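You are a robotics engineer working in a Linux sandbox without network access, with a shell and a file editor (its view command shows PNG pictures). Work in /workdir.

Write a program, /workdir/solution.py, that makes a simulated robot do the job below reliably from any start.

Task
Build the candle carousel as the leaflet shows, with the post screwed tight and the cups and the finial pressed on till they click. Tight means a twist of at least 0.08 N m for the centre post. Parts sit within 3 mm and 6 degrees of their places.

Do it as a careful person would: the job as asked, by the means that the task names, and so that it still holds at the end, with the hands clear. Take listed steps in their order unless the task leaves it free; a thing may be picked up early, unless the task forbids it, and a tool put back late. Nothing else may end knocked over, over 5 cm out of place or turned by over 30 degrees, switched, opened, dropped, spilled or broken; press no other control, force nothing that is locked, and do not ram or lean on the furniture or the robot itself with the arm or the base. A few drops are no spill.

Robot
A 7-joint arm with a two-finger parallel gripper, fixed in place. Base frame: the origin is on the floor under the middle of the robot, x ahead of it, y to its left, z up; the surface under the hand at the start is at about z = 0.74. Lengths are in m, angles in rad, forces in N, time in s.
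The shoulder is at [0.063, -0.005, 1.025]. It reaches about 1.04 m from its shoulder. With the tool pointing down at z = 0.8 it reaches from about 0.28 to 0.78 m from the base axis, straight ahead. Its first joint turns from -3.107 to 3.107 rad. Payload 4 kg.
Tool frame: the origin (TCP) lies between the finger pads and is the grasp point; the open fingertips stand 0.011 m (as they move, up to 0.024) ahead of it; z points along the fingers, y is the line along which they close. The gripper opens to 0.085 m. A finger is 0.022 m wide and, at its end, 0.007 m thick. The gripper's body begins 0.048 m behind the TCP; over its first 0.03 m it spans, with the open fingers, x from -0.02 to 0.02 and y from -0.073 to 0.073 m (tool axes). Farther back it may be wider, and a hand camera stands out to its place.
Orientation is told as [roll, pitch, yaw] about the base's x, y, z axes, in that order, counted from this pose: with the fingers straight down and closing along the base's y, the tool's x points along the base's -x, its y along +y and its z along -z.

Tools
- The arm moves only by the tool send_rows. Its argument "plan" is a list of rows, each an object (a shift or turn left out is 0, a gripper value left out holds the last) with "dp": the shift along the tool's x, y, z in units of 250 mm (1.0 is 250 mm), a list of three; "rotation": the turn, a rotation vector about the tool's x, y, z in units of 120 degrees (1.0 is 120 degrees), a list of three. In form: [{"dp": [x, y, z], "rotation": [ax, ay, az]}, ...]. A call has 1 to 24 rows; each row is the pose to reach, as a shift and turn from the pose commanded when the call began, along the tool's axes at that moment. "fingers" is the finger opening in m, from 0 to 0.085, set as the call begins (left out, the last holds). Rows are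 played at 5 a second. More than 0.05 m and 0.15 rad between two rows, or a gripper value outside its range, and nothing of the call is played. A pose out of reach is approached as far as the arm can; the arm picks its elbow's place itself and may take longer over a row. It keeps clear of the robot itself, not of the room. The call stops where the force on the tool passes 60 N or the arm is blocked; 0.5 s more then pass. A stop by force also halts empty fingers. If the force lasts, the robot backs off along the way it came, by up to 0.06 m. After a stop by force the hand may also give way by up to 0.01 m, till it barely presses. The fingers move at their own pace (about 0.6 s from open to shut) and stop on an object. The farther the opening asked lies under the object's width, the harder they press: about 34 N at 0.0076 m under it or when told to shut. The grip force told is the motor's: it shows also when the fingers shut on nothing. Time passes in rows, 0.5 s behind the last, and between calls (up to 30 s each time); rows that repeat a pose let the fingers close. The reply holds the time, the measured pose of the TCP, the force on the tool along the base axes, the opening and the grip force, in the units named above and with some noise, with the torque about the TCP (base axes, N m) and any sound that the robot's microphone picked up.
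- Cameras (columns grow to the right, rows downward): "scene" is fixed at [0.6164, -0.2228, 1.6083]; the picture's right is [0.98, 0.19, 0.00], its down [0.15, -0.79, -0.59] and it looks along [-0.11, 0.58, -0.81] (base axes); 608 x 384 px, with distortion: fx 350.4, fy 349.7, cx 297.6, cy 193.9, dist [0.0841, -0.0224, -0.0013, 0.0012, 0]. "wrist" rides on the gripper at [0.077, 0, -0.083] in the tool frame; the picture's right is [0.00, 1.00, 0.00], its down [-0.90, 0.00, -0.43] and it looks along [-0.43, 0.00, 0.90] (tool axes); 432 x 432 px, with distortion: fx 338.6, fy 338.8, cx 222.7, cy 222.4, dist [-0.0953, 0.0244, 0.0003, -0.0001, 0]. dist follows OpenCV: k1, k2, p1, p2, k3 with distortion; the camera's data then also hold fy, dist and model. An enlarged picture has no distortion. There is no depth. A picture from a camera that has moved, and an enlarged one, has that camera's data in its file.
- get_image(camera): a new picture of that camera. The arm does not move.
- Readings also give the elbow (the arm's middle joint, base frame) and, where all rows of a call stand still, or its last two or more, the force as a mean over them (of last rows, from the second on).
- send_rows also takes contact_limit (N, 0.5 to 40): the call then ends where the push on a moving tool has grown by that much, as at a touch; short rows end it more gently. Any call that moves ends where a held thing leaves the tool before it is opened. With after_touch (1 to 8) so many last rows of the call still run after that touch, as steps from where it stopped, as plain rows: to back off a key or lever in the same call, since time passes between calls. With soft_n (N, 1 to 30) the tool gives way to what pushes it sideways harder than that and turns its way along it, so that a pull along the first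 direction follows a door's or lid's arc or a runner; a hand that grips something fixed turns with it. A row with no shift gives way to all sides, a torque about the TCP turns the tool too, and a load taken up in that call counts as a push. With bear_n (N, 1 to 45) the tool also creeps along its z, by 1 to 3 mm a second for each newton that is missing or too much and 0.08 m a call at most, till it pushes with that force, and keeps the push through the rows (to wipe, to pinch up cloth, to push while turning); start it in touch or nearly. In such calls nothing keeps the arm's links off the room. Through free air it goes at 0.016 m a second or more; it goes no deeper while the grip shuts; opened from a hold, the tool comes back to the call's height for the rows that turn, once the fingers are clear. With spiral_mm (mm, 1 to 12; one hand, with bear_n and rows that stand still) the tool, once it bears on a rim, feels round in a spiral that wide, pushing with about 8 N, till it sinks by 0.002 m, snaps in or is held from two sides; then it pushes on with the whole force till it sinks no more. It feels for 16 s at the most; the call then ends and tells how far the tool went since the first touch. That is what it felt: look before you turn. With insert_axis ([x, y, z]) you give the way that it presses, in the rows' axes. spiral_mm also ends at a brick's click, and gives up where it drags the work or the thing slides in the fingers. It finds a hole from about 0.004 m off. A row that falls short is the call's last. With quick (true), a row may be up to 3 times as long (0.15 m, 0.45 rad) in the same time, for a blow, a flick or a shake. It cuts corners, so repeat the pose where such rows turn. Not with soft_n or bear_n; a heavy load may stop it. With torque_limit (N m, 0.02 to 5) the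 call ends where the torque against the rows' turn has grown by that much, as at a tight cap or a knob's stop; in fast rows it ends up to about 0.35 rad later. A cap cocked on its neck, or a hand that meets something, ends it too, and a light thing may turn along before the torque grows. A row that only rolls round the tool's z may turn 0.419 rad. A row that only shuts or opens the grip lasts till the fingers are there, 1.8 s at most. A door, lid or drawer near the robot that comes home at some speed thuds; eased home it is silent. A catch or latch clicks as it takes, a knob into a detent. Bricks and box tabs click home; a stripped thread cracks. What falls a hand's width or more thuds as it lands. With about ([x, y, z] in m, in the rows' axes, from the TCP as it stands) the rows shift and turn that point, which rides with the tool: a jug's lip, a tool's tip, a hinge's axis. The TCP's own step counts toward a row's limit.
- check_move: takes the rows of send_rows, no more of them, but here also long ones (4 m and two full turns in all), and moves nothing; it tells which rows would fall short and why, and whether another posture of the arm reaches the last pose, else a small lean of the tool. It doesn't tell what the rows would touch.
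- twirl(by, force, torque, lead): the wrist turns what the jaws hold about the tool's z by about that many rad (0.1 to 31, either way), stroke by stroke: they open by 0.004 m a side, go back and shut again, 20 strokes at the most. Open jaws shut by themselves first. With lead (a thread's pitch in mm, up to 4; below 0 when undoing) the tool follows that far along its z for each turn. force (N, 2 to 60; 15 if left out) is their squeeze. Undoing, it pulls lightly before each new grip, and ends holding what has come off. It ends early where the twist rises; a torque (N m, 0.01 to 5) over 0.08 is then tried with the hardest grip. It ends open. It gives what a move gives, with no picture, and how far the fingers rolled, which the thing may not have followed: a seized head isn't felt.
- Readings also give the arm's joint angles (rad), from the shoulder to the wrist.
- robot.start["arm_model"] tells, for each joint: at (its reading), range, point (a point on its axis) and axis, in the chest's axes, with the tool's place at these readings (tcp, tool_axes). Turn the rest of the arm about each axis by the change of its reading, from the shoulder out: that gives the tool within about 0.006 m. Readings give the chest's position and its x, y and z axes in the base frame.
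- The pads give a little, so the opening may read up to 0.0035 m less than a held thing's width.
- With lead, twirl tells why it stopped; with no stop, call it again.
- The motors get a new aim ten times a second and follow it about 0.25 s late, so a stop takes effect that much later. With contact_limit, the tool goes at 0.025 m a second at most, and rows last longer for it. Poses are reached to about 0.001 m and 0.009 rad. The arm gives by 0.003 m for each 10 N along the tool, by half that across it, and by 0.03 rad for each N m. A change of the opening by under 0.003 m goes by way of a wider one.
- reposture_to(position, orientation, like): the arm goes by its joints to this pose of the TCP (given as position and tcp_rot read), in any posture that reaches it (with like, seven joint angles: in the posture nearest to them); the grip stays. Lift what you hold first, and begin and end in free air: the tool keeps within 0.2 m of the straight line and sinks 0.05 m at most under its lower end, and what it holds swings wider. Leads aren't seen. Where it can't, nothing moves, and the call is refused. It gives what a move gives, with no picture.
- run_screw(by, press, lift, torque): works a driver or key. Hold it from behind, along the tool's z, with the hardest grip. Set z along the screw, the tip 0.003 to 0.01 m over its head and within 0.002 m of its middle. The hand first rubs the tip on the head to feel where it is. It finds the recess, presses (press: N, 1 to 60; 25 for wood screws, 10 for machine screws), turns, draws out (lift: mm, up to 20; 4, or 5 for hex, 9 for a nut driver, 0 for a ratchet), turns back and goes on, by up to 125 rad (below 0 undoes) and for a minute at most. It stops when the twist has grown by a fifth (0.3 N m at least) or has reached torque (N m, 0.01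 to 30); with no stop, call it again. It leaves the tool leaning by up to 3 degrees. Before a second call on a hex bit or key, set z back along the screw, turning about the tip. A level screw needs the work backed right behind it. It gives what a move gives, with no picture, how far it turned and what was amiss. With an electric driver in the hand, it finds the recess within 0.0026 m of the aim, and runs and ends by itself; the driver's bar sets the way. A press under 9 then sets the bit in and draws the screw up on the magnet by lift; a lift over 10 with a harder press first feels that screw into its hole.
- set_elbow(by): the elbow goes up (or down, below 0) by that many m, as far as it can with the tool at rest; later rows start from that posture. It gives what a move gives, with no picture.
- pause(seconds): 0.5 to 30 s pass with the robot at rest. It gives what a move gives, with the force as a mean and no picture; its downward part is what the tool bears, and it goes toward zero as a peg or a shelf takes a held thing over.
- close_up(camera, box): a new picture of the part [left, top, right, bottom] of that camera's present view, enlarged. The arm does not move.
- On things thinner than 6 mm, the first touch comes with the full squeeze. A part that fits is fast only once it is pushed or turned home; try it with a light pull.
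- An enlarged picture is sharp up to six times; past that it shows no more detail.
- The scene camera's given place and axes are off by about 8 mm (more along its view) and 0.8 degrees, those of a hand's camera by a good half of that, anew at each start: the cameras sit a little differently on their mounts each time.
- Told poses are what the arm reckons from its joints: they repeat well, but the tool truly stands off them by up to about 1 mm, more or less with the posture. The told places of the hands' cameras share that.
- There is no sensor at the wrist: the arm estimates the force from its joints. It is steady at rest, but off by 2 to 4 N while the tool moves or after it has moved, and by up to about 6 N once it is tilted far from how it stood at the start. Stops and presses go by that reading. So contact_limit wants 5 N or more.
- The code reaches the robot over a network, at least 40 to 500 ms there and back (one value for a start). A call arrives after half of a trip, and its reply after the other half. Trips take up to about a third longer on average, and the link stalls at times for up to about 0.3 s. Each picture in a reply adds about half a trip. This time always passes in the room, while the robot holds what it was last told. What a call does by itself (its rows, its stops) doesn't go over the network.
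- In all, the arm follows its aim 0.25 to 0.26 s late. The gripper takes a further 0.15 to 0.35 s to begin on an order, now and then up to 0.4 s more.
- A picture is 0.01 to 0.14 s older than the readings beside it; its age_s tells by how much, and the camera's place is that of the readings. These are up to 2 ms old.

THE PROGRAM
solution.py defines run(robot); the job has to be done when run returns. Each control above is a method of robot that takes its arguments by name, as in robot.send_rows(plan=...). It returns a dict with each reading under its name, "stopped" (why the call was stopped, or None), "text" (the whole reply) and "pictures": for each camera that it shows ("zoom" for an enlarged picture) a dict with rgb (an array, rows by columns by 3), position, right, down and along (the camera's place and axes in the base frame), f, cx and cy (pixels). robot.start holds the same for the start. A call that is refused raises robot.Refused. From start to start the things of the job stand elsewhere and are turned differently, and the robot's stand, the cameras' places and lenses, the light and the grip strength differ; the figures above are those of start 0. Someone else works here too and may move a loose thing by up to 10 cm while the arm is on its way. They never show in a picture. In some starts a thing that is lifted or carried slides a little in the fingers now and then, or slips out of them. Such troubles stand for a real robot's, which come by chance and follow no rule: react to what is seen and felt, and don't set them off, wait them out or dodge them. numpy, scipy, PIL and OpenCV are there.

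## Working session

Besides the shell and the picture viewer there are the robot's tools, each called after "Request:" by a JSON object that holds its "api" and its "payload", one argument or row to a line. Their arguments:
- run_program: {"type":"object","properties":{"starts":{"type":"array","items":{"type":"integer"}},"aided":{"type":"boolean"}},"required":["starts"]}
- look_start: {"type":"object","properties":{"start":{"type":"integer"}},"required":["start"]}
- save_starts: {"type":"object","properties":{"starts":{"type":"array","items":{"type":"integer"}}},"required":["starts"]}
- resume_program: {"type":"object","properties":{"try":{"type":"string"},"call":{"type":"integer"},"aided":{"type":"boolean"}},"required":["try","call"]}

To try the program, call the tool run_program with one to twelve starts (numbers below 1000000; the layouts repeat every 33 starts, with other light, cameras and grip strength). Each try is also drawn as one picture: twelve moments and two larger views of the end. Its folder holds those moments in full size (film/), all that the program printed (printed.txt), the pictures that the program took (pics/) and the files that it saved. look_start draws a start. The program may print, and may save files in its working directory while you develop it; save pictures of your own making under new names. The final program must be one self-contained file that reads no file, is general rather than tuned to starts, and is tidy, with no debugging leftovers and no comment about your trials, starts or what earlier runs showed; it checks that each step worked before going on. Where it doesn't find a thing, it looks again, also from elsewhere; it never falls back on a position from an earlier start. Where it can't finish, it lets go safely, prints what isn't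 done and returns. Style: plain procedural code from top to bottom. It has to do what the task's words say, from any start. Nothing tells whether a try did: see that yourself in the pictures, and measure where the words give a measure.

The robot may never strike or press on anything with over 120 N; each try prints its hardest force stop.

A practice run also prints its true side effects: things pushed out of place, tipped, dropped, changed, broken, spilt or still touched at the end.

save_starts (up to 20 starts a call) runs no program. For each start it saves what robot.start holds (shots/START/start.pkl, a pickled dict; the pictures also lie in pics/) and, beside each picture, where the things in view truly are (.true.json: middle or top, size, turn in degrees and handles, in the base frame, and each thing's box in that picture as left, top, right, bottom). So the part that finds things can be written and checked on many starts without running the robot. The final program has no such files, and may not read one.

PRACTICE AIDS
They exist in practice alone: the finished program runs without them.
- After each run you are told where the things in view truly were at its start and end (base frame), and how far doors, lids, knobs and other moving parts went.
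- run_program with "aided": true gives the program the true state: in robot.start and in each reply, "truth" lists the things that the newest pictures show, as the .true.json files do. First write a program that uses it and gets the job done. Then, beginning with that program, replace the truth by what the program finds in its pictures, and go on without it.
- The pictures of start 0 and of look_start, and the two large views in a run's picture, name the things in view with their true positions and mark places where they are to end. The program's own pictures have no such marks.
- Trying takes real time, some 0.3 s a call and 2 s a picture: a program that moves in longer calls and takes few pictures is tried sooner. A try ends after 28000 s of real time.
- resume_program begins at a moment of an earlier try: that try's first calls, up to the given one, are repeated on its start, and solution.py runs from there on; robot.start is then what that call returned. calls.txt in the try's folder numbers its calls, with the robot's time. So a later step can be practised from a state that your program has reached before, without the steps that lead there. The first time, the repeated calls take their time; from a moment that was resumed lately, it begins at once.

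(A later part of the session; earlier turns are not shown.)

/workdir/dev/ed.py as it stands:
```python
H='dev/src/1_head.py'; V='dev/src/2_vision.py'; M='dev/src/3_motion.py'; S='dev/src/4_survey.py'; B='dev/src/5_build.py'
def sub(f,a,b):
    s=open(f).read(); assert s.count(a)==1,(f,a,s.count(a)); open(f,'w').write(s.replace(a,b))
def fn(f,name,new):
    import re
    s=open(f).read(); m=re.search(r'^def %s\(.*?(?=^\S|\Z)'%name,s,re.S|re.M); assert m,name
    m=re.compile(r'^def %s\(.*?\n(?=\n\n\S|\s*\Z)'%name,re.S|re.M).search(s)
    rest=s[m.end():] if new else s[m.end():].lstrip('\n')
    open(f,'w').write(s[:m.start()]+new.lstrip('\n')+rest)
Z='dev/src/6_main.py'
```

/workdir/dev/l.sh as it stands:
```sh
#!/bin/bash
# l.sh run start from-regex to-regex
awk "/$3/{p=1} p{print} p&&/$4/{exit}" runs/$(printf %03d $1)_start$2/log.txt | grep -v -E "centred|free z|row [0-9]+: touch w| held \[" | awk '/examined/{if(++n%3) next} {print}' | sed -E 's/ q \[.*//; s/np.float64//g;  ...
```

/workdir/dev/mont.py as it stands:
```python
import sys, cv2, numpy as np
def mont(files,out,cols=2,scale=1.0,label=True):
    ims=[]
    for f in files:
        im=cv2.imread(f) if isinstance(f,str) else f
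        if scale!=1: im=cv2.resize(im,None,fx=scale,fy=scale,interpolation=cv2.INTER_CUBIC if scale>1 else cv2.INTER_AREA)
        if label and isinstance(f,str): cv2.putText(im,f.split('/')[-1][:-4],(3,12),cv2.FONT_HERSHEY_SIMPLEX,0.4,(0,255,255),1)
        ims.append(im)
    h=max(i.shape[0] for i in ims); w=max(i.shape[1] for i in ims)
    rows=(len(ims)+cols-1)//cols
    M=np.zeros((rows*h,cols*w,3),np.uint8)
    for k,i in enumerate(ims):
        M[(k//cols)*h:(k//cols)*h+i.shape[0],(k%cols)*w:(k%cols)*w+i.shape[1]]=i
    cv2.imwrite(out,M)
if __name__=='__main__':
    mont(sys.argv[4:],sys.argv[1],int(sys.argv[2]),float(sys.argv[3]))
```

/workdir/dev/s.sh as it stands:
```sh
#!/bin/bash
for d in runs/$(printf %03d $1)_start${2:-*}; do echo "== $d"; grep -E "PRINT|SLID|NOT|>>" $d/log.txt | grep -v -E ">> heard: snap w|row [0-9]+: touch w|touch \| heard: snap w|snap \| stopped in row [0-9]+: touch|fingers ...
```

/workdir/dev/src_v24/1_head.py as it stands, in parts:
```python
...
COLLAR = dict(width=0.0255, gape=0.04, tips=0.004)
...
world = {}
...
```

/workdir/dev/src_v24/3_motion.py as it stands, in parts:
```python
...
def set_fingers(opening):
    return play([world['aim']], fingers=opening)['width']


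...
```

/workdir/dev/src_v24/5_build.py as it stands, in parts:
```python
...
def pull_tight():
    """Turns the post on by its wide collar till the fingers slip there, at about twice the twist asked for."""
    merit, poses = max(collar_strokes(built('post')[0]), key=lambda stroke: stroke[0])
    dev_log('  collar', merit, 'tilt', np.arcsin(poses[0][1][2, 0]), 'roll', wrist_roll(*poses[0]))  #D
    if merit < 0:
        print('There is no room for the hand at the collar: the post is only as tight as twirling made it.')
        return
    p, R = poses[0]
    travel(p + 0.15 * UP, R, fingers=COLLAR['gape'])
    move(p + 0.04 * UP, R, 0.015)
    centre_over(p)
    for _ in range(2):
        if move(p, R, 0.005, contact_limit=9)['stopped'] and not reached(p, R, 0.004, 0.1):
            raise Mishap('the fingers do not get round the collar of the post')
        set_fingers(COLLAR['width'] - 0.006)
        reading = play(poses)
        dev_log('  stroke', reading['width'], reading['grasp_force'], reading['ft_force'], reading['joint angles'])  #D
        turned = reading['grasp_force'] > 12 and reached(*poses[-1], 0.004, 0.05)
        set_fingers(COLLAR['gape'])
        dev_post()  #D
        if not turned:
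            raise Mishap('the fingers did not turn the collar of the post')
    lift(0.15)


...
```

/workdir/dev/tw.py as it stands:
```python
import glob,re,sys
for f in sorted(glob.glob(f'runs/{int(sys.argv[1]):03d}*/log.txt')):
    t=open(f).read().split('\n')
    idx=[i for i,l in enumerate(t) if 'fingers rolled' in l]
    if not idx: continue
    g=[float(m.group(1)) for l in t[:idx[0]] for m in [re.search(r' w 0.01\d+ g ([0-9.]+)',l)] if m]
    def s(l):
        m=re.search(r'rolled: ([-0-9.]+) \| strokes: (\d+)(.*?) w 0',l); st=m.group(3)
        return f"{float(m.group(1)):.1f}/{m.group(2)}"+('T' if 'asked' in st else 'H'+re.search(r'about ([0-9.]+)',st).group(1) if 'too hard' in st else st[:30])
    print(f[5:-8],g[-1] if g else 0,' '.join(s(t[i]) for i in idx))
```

Request:
{"api": "run_program", "payload": {
  "starts": [84,107,116,132,136,138,139,141,142,143,144,145],
  "aided": true
}}

```text
start 84: the program ran to its end; ended at 940 s after 452 calls; force stops 0; side effects: none; picture: runs/040_start84/film.png
truly, at the start (base frame, m): carousel foot middle [0.45, 0.382, 0.754], turned -54.0 degrees; tealight middle [0.319, 0.537, 0.749], turned -15.0 degrees; tealight middle [0.29, 0.265, 0.749], turned -59.0 degrees; tealight middle [0.256, 0.629, 0.749], turned -145.0 degrees; carousel fan middle [0.685, 0.108, 0.783], turned -49.0 degrees; hanging drop middle [0.48, 0.216, 0.777], turned -50.0 degrees; hanging drop middle [0.509, 0.181, 0.777], turned -50.0 degrees; hanging drop middle [0.538, 0.146, 0.778], turned -50.0 degrees; brass cup middle [0.144, 0.62, 0.752], turned -149.0 degrees; brass cup middle [0.218, 0.569, 0.752], turned 78.0 degrees; brass cup middle [0.388, 0.747, 0.752], turned -4.0 degrees; centre post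 middle [0.594, 0.235, 0.822], turned -49.0 degrees; flame finial middle [0.49, 0.09, 0.758], turned 58.0 degrees
truly, at the end (base frame, m): carousel foot middle [0.45, 0.382, 0.754], turned -54.0 degrees; tealight middle [0.399, 0.405, 0.781], turned -84.0 degrees; tealight middle [0.495, 0.415, 0.781], turned -128.0 degrees; tealight middle [0.457, 0.327, 0.781], turned -94.0 degrees; carousel fan middle [0.437, 0.373, 0.898], turned -54.0 degrees; hanging drop middle [0.529, 0.348, 0.87], turned -149.0 degrees; hanging drop middle [0.38, 0.331, 0.87], turned 61.0 degrees; hanging drop middle [0.44, 0.468, 0.869], turned -74.0 degrees; brass cup middle [0.399, 0.405, 0.768], turned -142.0 degrees; brass cup middle [0.495, 0.415, 0.768], turned 70.0 degrees; brass cup middle [0.456, 0.326, 0.768], turned 103.0 degrees; centre post middle [0.45, 0.382, 0.826], turned -59.0 degrees; flame finial middle [0.45, 0.382, 0.93], turned 54.0 degrees; leaflet middle [0.621, 0.541, 0.873], turned -51.0 degrees; drop block middle [0.509, 0.181, 0.757], turned -50.0 degrees; peg board middle [0.656, 0.163, 0.76], turned -49.0 degrees
Trying again: the post slipped out of the fingers
Trying again: the cup does not click
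Trying again: the cup slipped out of the fingers
The carousel is built.

start 107: the program ran to its end; ended at 643 s after 327 calls; force stops 0; side effects: none; picture: runs/040_start107/film.png
truly, at the start (base frame, m): carousel foot middle [0.536, -0.016, 0.754], turned -109.0 degrees; tealight middle [0.468, 0.128, 0.749], turned 178.0 degrees; tealight middle [0.326, 0.11, 0.749], turned 56.0 degrees; tealight middle [0.406, 0.233, 0.749], turned -152.0 degrees; carousel fan middle [0.596, -0.444, 0.783], turned -80.0 degrees; hanging drop middle [0.448, -0.174, 0.777], turned -110.0 degrees; hanging drop middle [0.432, -0.216, 0.777], turned -110.0 degrees; hanging drop middle [0.416, -0.259, 0.778], turned -110.0 degrees; brass cup middle [0.332, -0.063, 0.752], turned -128.0 degrees; brass cup middle [0.653, 0.263, 0.752], turned 42.0 degrees; brass cup middle [0.604, 0.356, 0.752], turned -145.0 degrees; centre post middle [0.584, -0.289, 0.822], turned -80.0 degrees; flame finial middle [0.614, -0.193, 0.758], turned -175.0 degrees; leaflet middle [0.807, -0.004, 0.873], turned -92.0 degrees; drop block middle [0.432, -0.216, 0.757], turned -110.0 degrees
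truly, at the end (base frame, m): carousel foot middle [0.536, -0.016, 0.754], turned -109.0 degrees; tealight middle [0.494, -0.053, 0.781], turned -131.0 degrees; tealight middle [0.589, -0.035, 0.781], turned -112.0 degrees; tealight middle [0.525, 0.039, 0.781], turned 174.0 degrees; carousel fan middle [0.521, -0.011, 0.898], turned -109.0 degrees; hanging drop middle [0.601, 0.04, 0.869], turned -125.0 degrees; hanging drop middle [0.454, 0.011, 0.87], turned -24.0 degrees; hanging drop middle [0.553, -0.101, 0.87], turned 6.0 degrees; brass cup middle [0.589, -0.034, 0.768], turned -132.0 degrees; brass cup middle [0.525, 0.039, 0.768], turned 83.0 degrees; brass cup middle [0.494, -0.053, 0.768], turned -104.0 degrees; centre post middle [0.536, -0.016, 0.826], turned -69.0 degrees; flame finial middle [0.536, -0.016, 0.93], turned -163.0 degrees; leaflet middle [0.807, -0.004, 0.873], turned -92.0 degrees; drop block middle [0.432, -0.216, 0.757], turned -111.0 degrees
The carousel is built.

start 116: the program ran to its end; ended at 642 s after 326 calls; force stops 0; side effects: none; picture: runs/040_start116/film.png
truly, at the start (base frame, m): carousel foot middle [0.479, 0.188, 0.754], turned 46.0 degrees; tealight middle [0.364, 0.353, 0.749], turned -9.0 degrees; tealight middle [0.59, 0.341, 0.749], turned -37.0 degrees; tealight middle [0.388, 0.44, 0.749], turned 42.0 degrees; carousel fan middle [0.924, 0.082, 0.783], turned -48.0 degrees; hanging drop middle [0.716, 0.094, 0.777], turned -69.0 degrees; hanging drop middle [0.732, 0.051, 0.777], turned -69.0 degrees; hanging drop middle [0.747, 0.009, 0.778], turned -69.0 degrees; brass cup middle [0.635, 0.447, 0.752], turned 63.0 degrees; brass cup middle [0.49, 0.467, 0.752],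 turned -62.0 degrees; brass cup middle [0.378, 0.524, 0.752], turned 17.0 degrees; centre post middle [0.832, 0.208, 0.822], turned -48.0 degrees; flame finial middle [0.712, 0.286, 0.758], turned -36.0 degrees
truly, at the end (base frame, m): carousel foot middle [0.479, 0.187, 0.754], turned 46.0 degrees; tealight middle [0.533, 0.203, 0.781], turned 7.0 degrees; tealight middle [0.466, 0.133, 0.781], turned 9.0 degrees; tealight middle [0.439, 0.227, 0.781], turned -17.0 degrees; carousel fan middle [0.464, 0.184, 0.898], turned -74.0 degrees; hanging drop middle [0.396, 0.164, 0.869], turned 52.0 degrees; hanging drop middle [0.541, 0.128, 0.871], turned -128.0 degrees; hanging drop middle [0.499, 0.271, 0.869], turned -98.0 degrees; brass cup middle [0.465, 0.133, 0.768], turned 64.0 degrees; brass cup middle [0.533, 0.203, 0.768], turned -1.0 degrees; brass cup middle [0.439, 0.226, 0.768], turned 33.0 degrees; centre post middle [0.479, 0.187, 0.826], turned -62.0 degrees; flame finial middle [0.479, 0.188, 0.93], turned -34.0 degrees; drop block middle [0.732, 0.052, 0.757], turned -70.0 degrees
The carousel is built.

start 132: the program ran to its end; ended at 743 s after 380 calls; force stops 0; side effects: none; picture: runs/040_start132/film.png
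truly, at the start (base frame, m): carousel foot middle [0.57, 0.492, 0.754], turned -63.0 degrees; tealight middle [0.322, 0.614, 0.749], turned 114.0 degrees; tealight middle [0.489, 0.352, 0.749], turned -98.0 degrees; tealight middle [0.393, 0.556, 0.749], turned 129.0 degrees; carousel fan middle [0.878, 0.232, 0.783], turned -43.0 degrees; hanging drop middle [0.635, 0.321, 0.777], turned -53.0 degrees; hanging drop middle [0.662, 0.285, 0.777], turned -53.0 degrees; hanging drop middle [0.689, 0.248, 0.778], turned -53.0 degrees; brass cup middle [0.39, 0.424, 0.752], turned -91.0 degrees; brass cup middle [0.264, 0.683, 0.752], turned -169.0 degrees; brass cup middle [0.456, 0.619, 0.752], turned -69.0 degrees; centre post middle [0.775, 0.349, 0.822], turned -43.0 degrees; flame finial middle [0.755, 0.024, 0.758], turned 153.0 degrees
truly, at the end (base frame, m): carousel foot middle [0.553, 0.47, 0.754], turned -70.0 degrees; tealight middle [0.511, 0.507, 0.781], turned 58.0 degrees; tealight middle [0.606, 0.489, 0.781], turned -77.0 degrees; tealight middle [0.544, 0.415, 0.781], turned 178.0 degrees; carousel fan middle [0.539, 0.465, 0.898], turned -70.0 degrees; hanging drop middle [0.472, 0.441, 0.87], turned -62.0 degrees; hanging drop middle [0.569, 0.555, 0.869], turned 72.0 degrees; hanging drop middle [0.619, 0.414, 0.87], turned -101.0 degrees; brass cup middle [0.606, 0.489, 0.768], turned 169.0 degrees; brass cup middle [0.511, 0.506, 0.768], turned 136.0 degrees; brass cup middle [0.544, 0.415, 0.768], turned -49.0 degrees; centre post middle [0.553, 0.47, 0.826], turned -53.0 degrees; flame finial middle [0.553, 0.471, 0.93], turned 174.0 degrees; leaflet middle [0.813, 0.618, 0.873], turned -47.0 degrees; drop block middle [0.662, 0.284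, 0.757], turned -54.0 degrees
Trying again: the drop cannot be built in as it is held
The carousel is built.

start 136: the program ran to its end; ended at 802 s after 349 calls; force stops 0; side effects: none; picture: runs/040_start136/film.png
truly, at the start (base frame, m): carousel foot middle [0.534, 0.426, 0.754], turned -135.0 degrees; tealight middle [0.406, 0.259, 0.749], turned -17.0 degrees; tealight middle [0.324, 0.619, 0.749], turned 20.0 degrees; tealight middle [0.27, 0.675, 0.749], turned 71.0 degrees; carousel fan middle [0.791, 0.148, 0.783], turned -43.0 degrees; hanging drop middle [0.504, 0.255, 0.777], turned -45.0 degrees; hanging drop middle [0.536, 0.223, 0.777], turned -44.0 degrees; hanging drop middle [0.568, 0.191, 0.778], turned -44.0 degrees; brass cup middle [0.501, 0.604, 0.752], turned 49.0 degrees; brass cup middle [0.37, 0.464, 0.752], turned -74.0 degrees; brass cup middle [0.191, 0.63, 0.752], turned -155.0 degrees; centre post middle [0.689, 0.266, 0.822], turned -43.0 degrees; flame finial middle [0.484, 0.141, 0.758], turned 127.0 degrees
truly, at the end (base frame, m): carousel foot middle [0.535, 0.426, 0.754], turned -135.0 degrees; tealight middle [0.549, 0.479, 0.781], turned -17.0 degrees; tealight middle [0.481, 0.411, 0.781], turned 80.0 degrees; tealight middle [0.575, 0.386, 0.781], turned 71.0 degrees; carousel fan middle [0.531, 0.411, 0.898], turned -15.0 degrees; hanging drop middle [0.618, 0.448, 0.87], turned -43.0 degrees; hanging drop middle [0.512, 0.343, 0.87], turned -90.0 degrees; hanging drop middle [0.474, 0.487, 0.869], turned -30.0 degrees; brass cup middle [0.574, 0.386, 0.768], turned 64.0 degrees; brass cup middle [0.549, 0.48, 0.768], turned -75.0 degrees; brass cup middle [0.481, 0.412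, 0.768], turned -112.0 degrees; centre post middle [0.535, 0.426, 0.826], turned -43.0 degrees; flame finial middle [0.535, 0.426, 0.93], turned 126.0 degrees; leaflet middle [0.735, 0.613, 0.873], turned -43.0 degrees; drop block middle [0.536, 0.223, 0.757], turned -45.0 degrees; peg board middle [0.758, 0.2, 0.76], turned -43.0 degrees
The carousel is built.

start 138: the program ran to its end; ended at 617 s after 329 calls; force stops 0; side effects: none; picture: runs/040_start138/film.png
truly, at the start (base frame, m): carousel foot middle [0.394, 0.069, 0.754], turned 50.0 degrees; tealight middle [0.604, -0.037, 0.749], turned -150.0 degrees; tealight middle [0.611, 0.078, 0.749], turned 19.0 degrees; tealight middle [0.637, 0.208, 0.749], turned -148.0 degrees; carousel fan middle [0.564, -0.39, 0.783], turned -85.0 degrees; hanging drop middle [0.337, -0.11, 0.777], turned -83.0 degrees; hanging drop middle [0.343, -0.154, 0.777], turned -83.0 degrees; hanging drop middle [0.348, -0.2, 0.778], turned -83.0 degrees; brass cup middle [0.592, 0.407, 0.752], turned -161.0 degrees; brass cup middle [0.393, 0.257, 0.752], turned 132.0 degrees; brass cup middle [0.301, 0.327, 0.752], turned 110.0 degrees; centre post middle [0.567, -0.234, 0.822], turned -85.0 degrees; flame finial middle [0.642, -0.117, 0.758], turned -7.0 degrees
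truly, at the end (base frame, m): carousel foot middle [0.393, 0.069, 0.754], turned 50.0 degrees; tealight middle [0.384, 0.014, 0.781], turned -100.0 degrees; tealight middle [0.351, 0.106, 0.781], turned 39.0 degrees; tealight middle [0.447, 0.088, 0.781], turned 157.0 degrees; carousel fan middle [0.379, 0.064, 0.898], turned -70.0 degrees; hanging drop middle [0.312, 0.039, 0.869], turned -135.0 degrees; hanging drop middle [0.407, 0.153, 0.87], turned -78.0 degrees; hanging drop middle [0.46, 0.014, 0.87], turned -153.0 degrees; brass cup middle [0.351, 0.105, 0.768], turned -141.0 degrees; brass cup middle [0.383, 0.014, 0.768], turned 167.0 degrees; brass cup middle [0.446, 0.088, 0.768], turned 114.0 degrees; centre post middle [0.393, 0.069, 0.826], turned -81.0 degrees; flame finial middle [0.393, 0.069, 0.93], turned -17.0 degrees; drop block middle [0.342, -0.154, 0.757], turned -83.0 degrees
The carousel is built.

start 139: the program ran to its end; ended at 602 s after 330 calls; force stops 0; side effects: none; picture: runs/040_start139/film.png
truly, at the start (base frame, m): carousel foot middle [0.555, 0.257, 0.754], turned -48.0 degrees; tealight middle [0.322, 0.366, 0.749], turned -117.0 degrees; tealight middle [0.359, 0.651, 0.749], turned -115.0 degrees; tealight middle [0.445, 0.175, 0.749], turned -73.0 degrees; carousel fan middle [0.833, 0.05, 0.783], turned -46.0 degrees; hanging drop middle [0.487, 0.106, 0.777], turned -72.0 degrees; hanging drop middle [0.501, 0.063, 0.777], turned -72.0 degrees; hanging drop middle [0.514, 0.02, 0.778], turned -72.0 degrees; brass cup middle [0.468, 0.384, 0.752], turned 150.0 degrees; brass cup middle [0.346, 0.443, 0.752], turned -83.0 degrees; brass cup middle [0.447, 0.478, 0.752], turned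 170.0 degrees; centre post middle [0.736, 0.172, 0.822], turned -46.0 degrees; flame finial middle [0.721, -0.057, 0.758], turned 162.0 degrees; drop block middle [0.501, 0.063, 0.757], turned -72.0 degrees
truly, at the end (base frame, m): carousel foot middle [0.555, 0.257, 0.754], turned -48.0 degrees; tealight middle [0.597, 0.294, 0.781], turned -165.0 degrees; tealight middle [0.567, 0.202, 0.781], turned -88.0 degrees; tealight middle [0.502, 0.275, 0.781], turned -136.0 degrees; carousel fan middle [0.544, 0.246, 0.898], turned -48.0 degrees; hanging drop middle [0.491, 0.198, 0.869], turned 32.0 degrees; hanging drop middle [0.637, 0.23, 0.87], turned -136.0 degrees; hanging drop middle [0.536, 0.341, 0.87], turned -90.0 degrees; brass cup middle [0.567, 0.202, 0.768], turned 141.0 degrees; brass cup middle [0.502, 0.274, 0.768], turned -74.0 degrees; brass cup middle [0.597, 0.294, 0.768], turned -118.0 degrees; centre post middle [0.555, 0.257, 0.826], turned -49.0 degrees; flame finial middle [0.555, 0.256, 0.93], turned 158.0 degrees; leaflet middle [0.732, 0.461, 0.873], turned -46.0 degrees; drop block middle [0.501, 0.063, 0.757], turned -72.0 degrees; peg board middle [0.801, 0.103, 0.76], turned -46.0 degrees
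The carousel is built.

start 141: the program ran to its end; ended at 670 s after 320 calls; force stops 0; side effects: none; picture: runs/040_start141/film.png
truly, at the start (base frame, m): carousel foot middle [0.406, 0.43, 0.754], turned -43.0 degrees; tealight middle [0.509, 0.554, 0.749], turned 111.0 degrees; tealight middle [0.421, 0.633, 0.749], turned 68.0 degrees; tealight middle [0.299, 0.607, 0.749], turned -174.0 degrees; carousel fan middle [0.715, 0.228, 0.783], turned -45.0 degrees; hanging drop middle [0.481, 0.195, 0.777], turned -25.0 degrees; hanging drop middle [0.521, 0.175, 0.777], turned -25.0 degrees; hanging drop middle [0.562, 0.155, 0.778], turned -25.0 degrees; brass cup middle [0.172, 0.626, 0.752], turned -52.0 degrees; brass cup middle [0.252, 0.349, 0.752], turned 70.0 degrees; brass cup middle [0.091, 0.685, 0.752], turned -112.0 degrees; centre post middle [0.617, 0.348, 0.822], turned -45.0 degrees; flame finial middle [0.42, 0.231, 0.758], turned 134.0 degrees; drop block middle [0.521, 0.175, 0.757], turned -25.0 degrees; peg board middle [0.684, 0.281, 0.76], turned -45.0 degrees
truly, at the end (base frame, m): carousel foot middle [0.406, 0.429, 0.754], turned -43.0 degrees; tealight middle [0.351, 0.442, 0.781], turned 53.0 degrees; tealight middle [0.422, 0.375, 0.781], turned 39.0 degrees; tealight middle [0.444, 0.47, 0.781], turned -157.0 degrees; carousel fan middle [0.395, 0.418, 0.898], turned -44.0 degrees; hanging drop middle [0.381, 0.512, 0.869], turned -56.0 degrees; hanging drop middle [0.489, 0.409, 0.87], turned -84.0 degrees; hanging drop middle [0.346, 0.367, 0.87], turned 51.0 degrees; brass cup middle [0.444, 0.47, 0.768], turned 9.0 degrees; brass cup middle [0.351, 0.442, 0.768], turned 86.0 degrees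; brass cup middle [0.422, 0.375, 0.768], turned -111.0 degrees; centre post middle [0.406, 0.429, 0.826], turned -59.0 degrees; flame finial middle [0.405, 0.43, 0.93], turned 136.0 degrees; leaflet middle [0.694, 0.579, 0.873], turned -42.0 degrees; drop block middle [0.521, 0.175, 0.757], turned -25.0 degrees; peg board middle [0.683, 0.281, 0.76], turned -45.0 degrees
The carousel is built.

start 142: the program ran to its end; ended at 608 s after 336 calls; force stops 0; side effects: none; picture: runs/040_start142/film.png
truly, at the start (base frame, m): carousel foot middle [0.374, -0.037, 0.754], turned 7.0 degrees; tealight middle [0.338, 0.223, 0.749], turned 130.0 degrees; tealight middle [0.484, -0.176, 0.749], turned -99.0 degrees; tealight middle [0.618, 0.034, 0.749], turned -52.0 degrees; carousel fan middle [0.6, -0.304, 0.783], turned -91.0 degrees; hanging drop middle [0.409, -0.191, 0.777], turned -105.0 degrees; hanging drop middle [0.397, -0.234, 0.777], turned -105.0 degrees; hanging drop middle [0.385, -0.278, 0.778], turned -105.0 degrees; brass cup middle [0.694, 0.214, 0.752], turned -3.0 degrees; brass cup middle [0.523, -0.073, 0.752], turned 123.0 degrees; brass cup middle [0.586, 0.106, 0.752], turned 81.0 degrees; centre post middle [0.617, -0.149, 0.822], turned -91.0 degrees; flame finial middle [0.465, -0.396, 0.758], turned 24.0 degrees; drop block middle [0.397, -0.234, 0.757], turned -105.0 degrees; peg board middle [0.616, -0.244, 0.76], turned -91.0 degrees
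truly, at the end (base frame, m): carousel foot middle [0.374, -0.036, 0.754], turned 6.0 degrees; tealight middle [0.328, -0.069, 0.781], turned -179.0 degrees; tealight middle [0.425, -0.059, 0.781], turned -169.0 degrees; tealight middle [0.368, 0.019, 0.781], turned -31.0 degrees; carousel fan middle [0.359, -0.03, 0.898], turned -114.0 degrees; hanging drop middle [0.294, -0.001, 0.869], turned -25.0 degrees; hanging drop middle [0.443, 0.015, 0.87], turned -129.0 degrees; hanging drop middle [0.382, -0.121, 0.87], turned -175.0 degrees; brass cup middle [0.367, 0.019, 0.768], turned 3.0 degrees; brass cup middle [0.328, -0.07, 0.768], turned 69.0 degrees; brass cup middle [0.425, -0.059, 0.768], turned 120.0 degrees; centre post middle [0.374, -0.036, 0.826], turned -84.0 degrees; flame finial middle [0.373, -0.036, 0.93], turned 29.0 degrees; drop block middle [0.397, -0.234, 0.757], turned -105.0 degrees; peg board middle [0.615, -0.244, 0.76], turned -91.0 degrees
The carousel is built.

start 143: the program ran to its end; ended at 649 s after 327 calls; force stops 0; side effects: none; picture: runs/040_start143/film.png
truly, at the start (base frame, m): carousel foot middle [0.576, 0.206, 0.754], turned -40.0 degrees; tealight middle [0.398, 0.41, 0.749], turned -159.0 degrees; tealight middle [0.591, 0.395, 0.749], turned -97.0 degrees; tealight middle [0.388, 0.571, 0.749], turned -171.0 degrees; carousel fan middle [0.858, 0.016, 0.783], turned -50.0 degrees; hanging drop middle [0.661, 0.028, 0.777], turned -44.0 degrees; hanging drop middle [0.693, -0.004, 0.777], turned -44.0 degrees; hanging drop middle [0.725, -0.036, 0.778], turned -44.0 degrees; brass cup middle [0.425, 0.299, 0.752], turned -154.0 degrees; brass cup middle [0.532, 0.454, 0.752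], turned -152.0 degrees; brass cup middle [0.362, 0.233, 0.752], turned -126.0 degrees; centre post middle [0.769, 0.144, 0.822], turned -50.0 degrees; flame finial middle [0.6, -0.018, 0.758], turned -30.0 degrees; drop block middle [0.693, -0.004, 0.757], turned -44.0 degrees
truly, at the end (base frame, m): carousel foot middle [0.575, 0.206, 0.754], turned -40.0 degrees; tealight middle [0.521, 0.215, 0.781], turned -153.0 degrees; tealight middle [0.611, 0.249, 0.781], turned -61.0 degrees; tealight middle [0.595, 0.154, 0.781], turned -105.0 degrees; carousel fan middle [0.565, 0.195, 0.898], turned -39.0 degrees; hanging drop middle [0.544, 0.287, 0.869], turned -52.0 degrees; hanging drop middle [0.521, 0.139, 0.87], turned 21.0 degrees; hanging drop middle [0.66, 0.194, 0.87], turned -98.0 degrees; brass cup middle [0.595, 0.154, 0.768], turned -133.0 degrees; brass cup middle [0.52, 0.216, 0.768], turned -102.0 degrees; brass cup middle [0.611, 0.249, 0.768], turned -136.0 degrees; centre post middle [0.575, 0.206, 0.826], turned -60.0 degrees; flame finial middle [0.575, 0.207, 0.93], turned -24.0 degrees; drop block middle [0.693, -0.004, 0.757], turned -44.0 degrees; leaflet middle [0.761, 0.457, 0.873], turned -44.0 degrees; peg board middle [0.83, 0.072, 0.76], turned -50.0 degrees
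The carousel is built.

start 144: the program ran to its end; ended at 665 s after 351 calls; force stops 0; side effects: none; picture: runs/040_start144/film.png
truly, at the start (base frame, m): carousel foot middle [0.45, 0.333, 0.754], turned -48.0 degrees; tealight middle [0.486, 0.522, 0.749], turned -38.0 degrees; tealight middle [0.255, 0.378, 0.749], turned 76.0 degrees; tealight middle [0.337, 0.428, 0.749], turned -104.0 degrees; carousel fan middle [0.771, 0.124, 0.783], turned -27.0 degrees; hanging drop middle [0.51, 0.113, 0.777], turned -15.0 degrees; hanging drop middle [0.553, 0.101, 0.777], turned -15.0 degrees; hanging drop middle [0.597, 0.088, 0.778], turned -15.0 degrees; brass cup middle [0.386, 0.49, 0.752], turned 79.0 degrees; brass cup middle [0.547, 0.427, 0.752], turned 36.0 degrees; brass cup middle [0.277, 0.577, 0.752], turned -103.0 degrees; centre post middle [0.639, 0.207, 0.822], turned -27.0 degrees; flame finial middle [0.66, 0.363, 0.758], turned -72.0 degrees; drop block middle [0.553, 0.101, 0.757], turned -15.0 degrees; peg board middle [0.724, 0.164, 0.76], turned -27.0 degrees
truly, at the end (base frame, m): carousel foot middle [0.45, 0.334, 0.754], turned -48.0 degrees; tealight middle [0.462, 0.279, 0.781], turned 52.0 degrees; tealight middle [0.493, 0.371, 0.781], turned 134.0 degrees; tealight middle [0.397, 0.352, 0.781], turned -168.0 degrees; carousel fan middle [0.439, 0.324, 0.898], turned -49.0 degrees; hanging drop middle [0.386, 0.277, 0.87], turned -33.0 degrees; hanging drop middle [0.531, 0.307, 0.87], turned 71.0 degrees; hanging drop middle [0.433, 0.418, 0.87], turned -121.0 degrees; brass cup middle [0.397, 0.351, 0.768], turned 91.0 degrees; brass cup middle [0.461, 0.279, 0.768], turned -128.0 degrees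; brass cup middle [0.492, 0.371, 0.768], turned -46.0 degrees; centre post middle [0.45, 0.334, 0.826], turned -30.0 degrees; flame finial middle [0.45, 0.334, 0.93], turned -60.0 degrees; leaflet middle [0.704, 0.506, 0.873], turned -46.0 degrees; drop block middle [0.553, 0.101, 0.757], turned -15.0 degrees; peg board middle [0.724, 0.164, 0.76], turned -27.0 degrees
Trying again: the cup slipped out of the fingers
The carousel is built.

start 145: the program ran to its end; ended at 584 s after 326 calls; force stops 0; side effects: none; picture: runs/040_start145/film.png
truly, at the start (base frame, m): carousel foot middle [0.377, -0.072, 0.754], turned -4.0 degrees; tealight middle [0.429, 0.162, 0.749], turned 154.0 degrees; tealight middle [0.649, -0.014, 0.749], turned 11.0 degrees; tealight middle [0.587, 0.189, 0.749], turned 49.0 degrees; carousel fan middle [0.568, -0.383, 0.783], turned -94.0 degrees; hanging drop middle [0.367, -0.228, 0.777], turned -117.0 degrees; hanging drop middle [0.346, -0.268, 0.777], turned -117.0 degrees; hanging drop middle [0.325, -0.308, 0.778], turned -117.0 degrees; brass cup middle [0.581, 0.0, 0.752], turned 109.0 degrees; brass cup middle [0.397, 0.3, 0.752], turned 5.0 degrees; brass cup middle [0.506, 0.142, 0.752], turned 157.0 degrees; centre post middle [0.594, -0.229, 0.822], turned -94.0 degrees; flame finial middle [0.497, -0.212, 0.758], turned 9.0 degrees; drop block middle [0.346, -0.268, 0.757], turned -117.0 degrees; peg board middle [0.587, -0.324, 0.76], turned -94.0 degrees; leaflet middle [0.802, -0.032, 0.873], turned -86.0 degrees
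truly, at the end (base frame, m): carousel foot middle [0.377, -0.071, 0.754], turned -4.0 degrees; tealight middle [0.327, -0.096, 0.781], turned 105.0 degrees; tealight middle [0.424, -0.103, 0.781], turned 51.0 degrees; tealight middle [0.382, -0.016, 0.781], turned 89.0 degrees; carousel fan middle [0.364, -0.063, 0.898], turned -124.0 degrees; hanging drop middle [0.306, -0.024, 0.87], turned -137.0 degrees; hanging drop middle [0.371, -0.158, 0.87], turned -47.0 degrees; hanging drop middle [0.454, -0.035, 0.87], turned -91.0 degrees; brass cup middle [0.327, -0.096, 0.768], turned 149.0 degrees; brass cup middle [0.382, -0.016, 0.768], turned -31.0 degrees; brass cup middle [0.423, -0.103, 0.768], turned 92.0 degrees; centre post middle [0.377, -0.071, 0.826], turned -99.0 degrees; flame finial middle [0.377, -0.071, 0.93], turned 19.0 degrees; drop block middle [0.346, -0.268, 0.757], turned -117.0 degrees
The carousel is built.
```

```bash
cd /workdir; python3 dev/tw.py 40; for d in runs/040_*; do echo -n "$d: "; grep -E "seated post" $d/log.txt | tail -1 | sed -E 's/.*\|T d .*yaw ([-0-9.]+).*/\1/' | tr '\n' ' '; grep -E "POST|stroke |collar" $d/log.txt | sed -E "s/^\[[^]]*\] +//; s/\] \[.*//; s/[(),']//g; s/foot|POST|\[|\]//g; s/tilt.*//" | tr '\n' ' '; echo; done; bash dev/s.sh 40 84;  bash dev/s.sh 40 136
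```

```text
040_start107 20.8 14.1/6 10.6/6T 0.0/2T
040_start116 20.8 15.9/6 8.6/5T 0.0/2T
040_start132 37.2 15.7/6 9.3/6T 0.0/2T
040_start136 33.0 13.4/5 11.3/6T 0.0/2T
040_start138 39.2 14.3/6 10.6/6T 0.0/2T
040_start139 41.4 16.9/6 8.1/5T 0.0/2T
040_start141 31.6 17.8/6 7.0/5T 0.0/2T
040_start142 20.6 14.5/6 10.1/6T 0.0/2T
040_start143 41.5 16.2/6 8.8/5T 0.0/2T
040_start144 22.5 18.0/6 6.7/5T 0.0/2T
040_start145 21.6 18.0/6 6.5/4T 0.0/2T
040_start84 0 15.9/6 9.2/5T 0.0/2T
runs/040_start107: -56.0 collar 0.0132  stroke 0.0255 12.3000 3.1 2.9 -1.8   -109.0 post -69.0 stroke 0.0255 12.4000 3.3 2.6 -1.0   -109.0 post -69.0 
runs/040_start116: -49.0 collar 0.0130  stroke 0.0259 14.2000 -1.9 -0.2 0.1   46.0 post -62.0 stroke 0.0259 16.0000 -1.9 -0.7 1.1   46.0 post -62.0 
runs/040_start132: -53.0 collar 0.0118  stroke 0.0255 19.9000 0.5 -3.6 5.4   -70.0 post -53.0 stroke 0.0255 19.9000 3.0 -2.4 1.4   -70.0 post -53.0 
runs/040_start136: -39.0 collar 0.0125  stroke 0.0257 30.1000 2.8 2.3 0.0   -135.0 post -43.0 stroke 0.0257 30.1000 2.8 3.1 -0.7   -135.0 post -43.0 
runs/040_start138: -81.0 collar 0.0136  stroke 0.0256 29.0000 -2.3 1.7 -1.7   50.0 post -81.0 stroke 0.0256 29.0000 0.5 1.7 -1.7   50.0 post -81.0 
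runs/040_start139: -49.0 collar 0.0132  stroke 0.0255 30.6000 1.4 3.3 1.0   -48.0 post -49.0 stroke 0.0260 31.0000 0.0 3.1 -0.1   -48.0 post -49.0 
runs/040_start141: -58.0 collar 0.0123  stroke 0.0260 31.9000 2.9 3.2 1.9   -43.0 post -59.0 stroke 0.0260 31.8000 -0.5 2.3 1.5   -43.0 post -59.0 
runs/040_start142: -73.0 collar 0.0129  stroke 0.0255 19.0000 -1.1 1.7 -0.3   6.0 post -84.0 stroke 0.0255 19.6000 0.0 1.4 1.8   6.0 post -84.0 
runs/040_start143: -60.0 collar 0.0133  stroke 0.0255 38.7000 -0.5 3.3 -3.0   -40.0 post -60.0 stroke 0.0255 38.5000 1.5 2.5 -1.4   -40.0 post -60.0 
runs/040_start144: -17.0 collar 0.0131  stroke 0.0256 23.2000 1.0 3.0 1.8   -48.0 post -30.0 stroke 0.0256 21.4000 1.9 2.7 0.2   -48.0 post -30.0 
runs/040_start145: -87.0 collar 0.0124  stroke 0.0260 14.0000 4.2 -1.8 -1.0   -4.0 post -99.0 stroke 0.0260 14.4000 3.4 1.6 -1.7   -4.0 post -99.0 
runs/040_start84: -47.0 collar 0.0130  stroke 0.0259 18.2000 -0.1 5.4 1.5   -54.0 post -59.0 stroke 0.0259 18.4000 -0.2 1.7 1.3   -54.0 post -59.0 
== runs/040_start84
[363 c134]   SLID cup [-0.   -0.49  3.34] [ 0.31  4.24 -1.7 ]
[366 c137]   SLID cup [-0.    0.08  5.51] [  3.88  21.14 -23.47]
[395 c149] PRINT the cup does not click
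[489 c185] PRINT set down -0.0113 [0.2  0.46 0.77] 0.9112
[590 c224] PRINT set down 0.0167 [0.2  0.46 0.77] 0.3844
[940 c452] PRINT The carousel is built.
== runs/040_start136
[802 c349] PRINT The carousel is built.
```

```bash
cd /workdir; python3 - <<'E'
import sys; sys.path.insert(0,'dev')
from ed import *
sub(B,'''        set_fingers(COLLAR['width'] - 0.006)
''','''        for pinch in (0.004, 0.0071, 0.0102):
            if world['reading']['grasp_force'] < 18:
                set_fingers(COLLAR['width'] - pinch)
''')
E
bash dev/l.sh 40 84 "STEP post" "STEP cup" | grep -v -E "^c[0-9]+ (cup|tealight|drop|fan|finial) " | cut -c1-140 | head -40;  bash dev/l.sh 40 84 "c13[0-9]\]" "does not click"| cut -c1-140; python3 dev/mont.py /tmp/m.jpg 5 0.65 $(grep -E "c1(3[0-9]|4[0-9])\] +v" runs/040_start84/log.txt | sed -E 's/.* v([0-9]+) .*/\1/' | uniq | while read n; do ls runs/040_start84/v$(printf %03d $n)_*.jpg | tail -1; done) $(ls runs/040_start84/v*_mishap.jpg)
```

```text
c21 STEP post 0 cpu 9.1235
c21 grip 0.0148 roll -1.9454 tilt 0.0000 0.0120 True [0. 0. 0.04]
c23 v9 wide post [594. 234.2 751.9] slant 0.1 sc 0.79 m 0.95 |T d [ 0.1 -0.9 -0.1] tilt 0 moved [ 2.38 -1.12 0.06] 0.2deg
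c23 grip 0.0148 roll -1.9376 tilt 0.0000 0.0120 True [0. 0. 0.04]
c25 v10 near post [593.8 234.6 751.9] slant 0.1 sc 0.79 m 0.99 |T d [-0.1 -0.5 -0.1] tilt 0 moved [-0.38 0.19 0. ] 0.0deg
c29 v11 gripped post [594. 234.3 751.9] slant 0.2 sc 0.79 m 0.98 |T d [ 0. -1. -0.1] tilt 0 moved [ 0.33 -0.13 0.01] 0.1deg
c30 placing 0.0148 roll -2.1919 tilt 0.0039
c32 v12 in hand post [450.3 382.1 806.7] slant 0.5 m 0.99 |T d [-0.1 0.6 -1.3] tilt 0 moved [-0.26 0.18 0.99] 0.5deg
c32 v12 locked post [450.3 381.8 807.8] slant 0.2 m 0.99 |T d [ 0.1 -0.2 -0.2] tilt 0 moved [ 0.02 0.17 -0.09] 0.1deg
c33 v13 seat foot [449.8 381.8 740.3] slant 0.0 m 0.92 |T d [-0.2 -0.2 0.3] tilt 0 moved [-0.04 0.01 -0.01] 0.0deg
c33 placing 0.0149 roll -2.1920 tilt 0.0039
c34 PRINT Trying again: the post slipped out of the fingers
c39 v15 carousel foot [449.6 381.8 740.3] slant 0.0 m 0.85 |T d [-0.4 -0.2 0.3] tilt 0 moved [-0.07 0.17 -0.03] 0.0deg
c39 v15 refound foot [449.6 381.8 740.3] slant 0.0 m 0.00 |T d [-0.4 -0.2 0.3] tilt 0
c40 v16 seated post [449.2 382.4 757.8] slant 0.3 sc 0.82 m 0.99 |T d [-0.9 0.7 -2.2] tilt 0 moved [-0.75 0.15 -1.47] 0.3deg
c43 v17 standing post post [449.7 381.7 758.9] slant 0.3 sc 0.82 m 0.99 |T d [-0.4 -0.6 -1.1] tilt 0 moved [-0.03 0.82 -1.12] 0.6deg
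c46 v18 gripped post [449.9 381.5 758.9] slant 0.5 sc 0.82 m 0.95 |T d [-0.7 -0.7 -1.1] tilt 0 moved [-0.06 0.28 -0. ] 0.4deg
c47 >> fingers rolled: 15.882 | strokes: 6 w 0.0192 g 0.0000
c48 >> fingers rolled: 9.18 | strokes: 5 | stopped: the twist at the wrist rose to the torque asked for w 0.0192 g 0.0000
c49 >> fingers rolled: 0.035 | strokes: 2 | stopped: the twist at the wrist rose to the torque asked for w 0.0192 g 0.0000
c52 v19 seated post [449.7 381.8 755.1] slant 0.1 sc 0.70 m 0.98 |T d [-0.3 -0.1 -0.9] tilt 0 moved [-0.02 -0.06 1.21] 0.1deg
c59 survey -0.0567 1.2800 leaflet (array([0.55, 0.48, 0.74]), (0.6632251157578453)) missing []
c59 collar 0.0130 tilt -0.8000 roll -0.7277
c64 stroke 0.0259 18.2000 [-0.1, 5.4, 1.5] [0.435, 1.023, 0.159, 1.449, -0.993, 1.211, -0.663]
c66 POST [('foot', -54.0), ('post', -59.0)]
c69 stroke 0.0259 18.4000 [-0.2, 1.7, 1.3] [0.433, 1.023, 0.159, 1.447, -0.993, 1.213, -0.667]
c71 POST [('foot', -54.0), ('post', -59.0)]
c72 STEP cup 0 cpu 16.4542
c131 v43 gripped cup [387.2 746.9 739.7] slant 0.1 sc 0.96 m 0.92 |T d [ 0.2 -0.1 -0.3] tilt 0 moved [ 0.14 -0.05 0.09] 0.1deg
c132 placing 0.0110 roll 1.9046 tilt 0.4488
c134 v44 in hand cup [455.9 326.7 803. ] slant 7.0 m 0.96 |T d [ 0.4 -0.7 -0.1] tilt 7 moved [0.76 0.16 1.29] 7.0deg
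c134 v44 locked cup [455.4 327.6 801. ] slant 4.3 m 0.96 |T d [ 0.1 0.7 -2. ] tilt 7 moved [ 1.37 -0.61 3.29] 4.3deg
c134 SLID cup [-0. -0.49 3.34] [ 0.31 4.24 -1.7 ]
c135 v45 seat foot [450. 382. 740.3] slant 0.0 m 0.70 |T d [ 0. -0. 0.3] tilt 0 moved [ 0.36 0.45 -0.06] 0.0deg
c135 placing 0.0128 roll 1.3972 tilt 0.3752
c137 v46 in hand cup [456.8 332.5 768.6] slant 18.6 m 0.59 |T d [-0.3 3.7 -9.1] tilt 3 moved [ 5.93 -2.3 5.48] 18.8deg
c137 v46 locked cup [456.8 334. 770. ] slant 21.2 m 0.59 |T d [-0.3 4.7 -7.8] tilt 3 moved [ 7.3 -2.87 4.06] 21.4deg
c137 SLID cup [-0. 0.08 5.51] [ 3.88 21.14 -23.47]
c138 v47 seat foot [450.1 381.8 740.3] slant 0.0 m 0.85 |T d [ 0.1 -0.2 0.3] tilt 0 moved [-0.13 0.16 -0.05] 0.0deg
c138 placing 0.0147 roll 1.4148 tilt 0.0283
c141 lowered: gap 1.1251 off [1.6 0.51] F [-0.8, -2.5, 12.6]
c147 thumb [-1.2 0.13 -7.8 ] [1.0, -0.8, 1.4] False
c149 PRINT Trying again: the cup does not click
```

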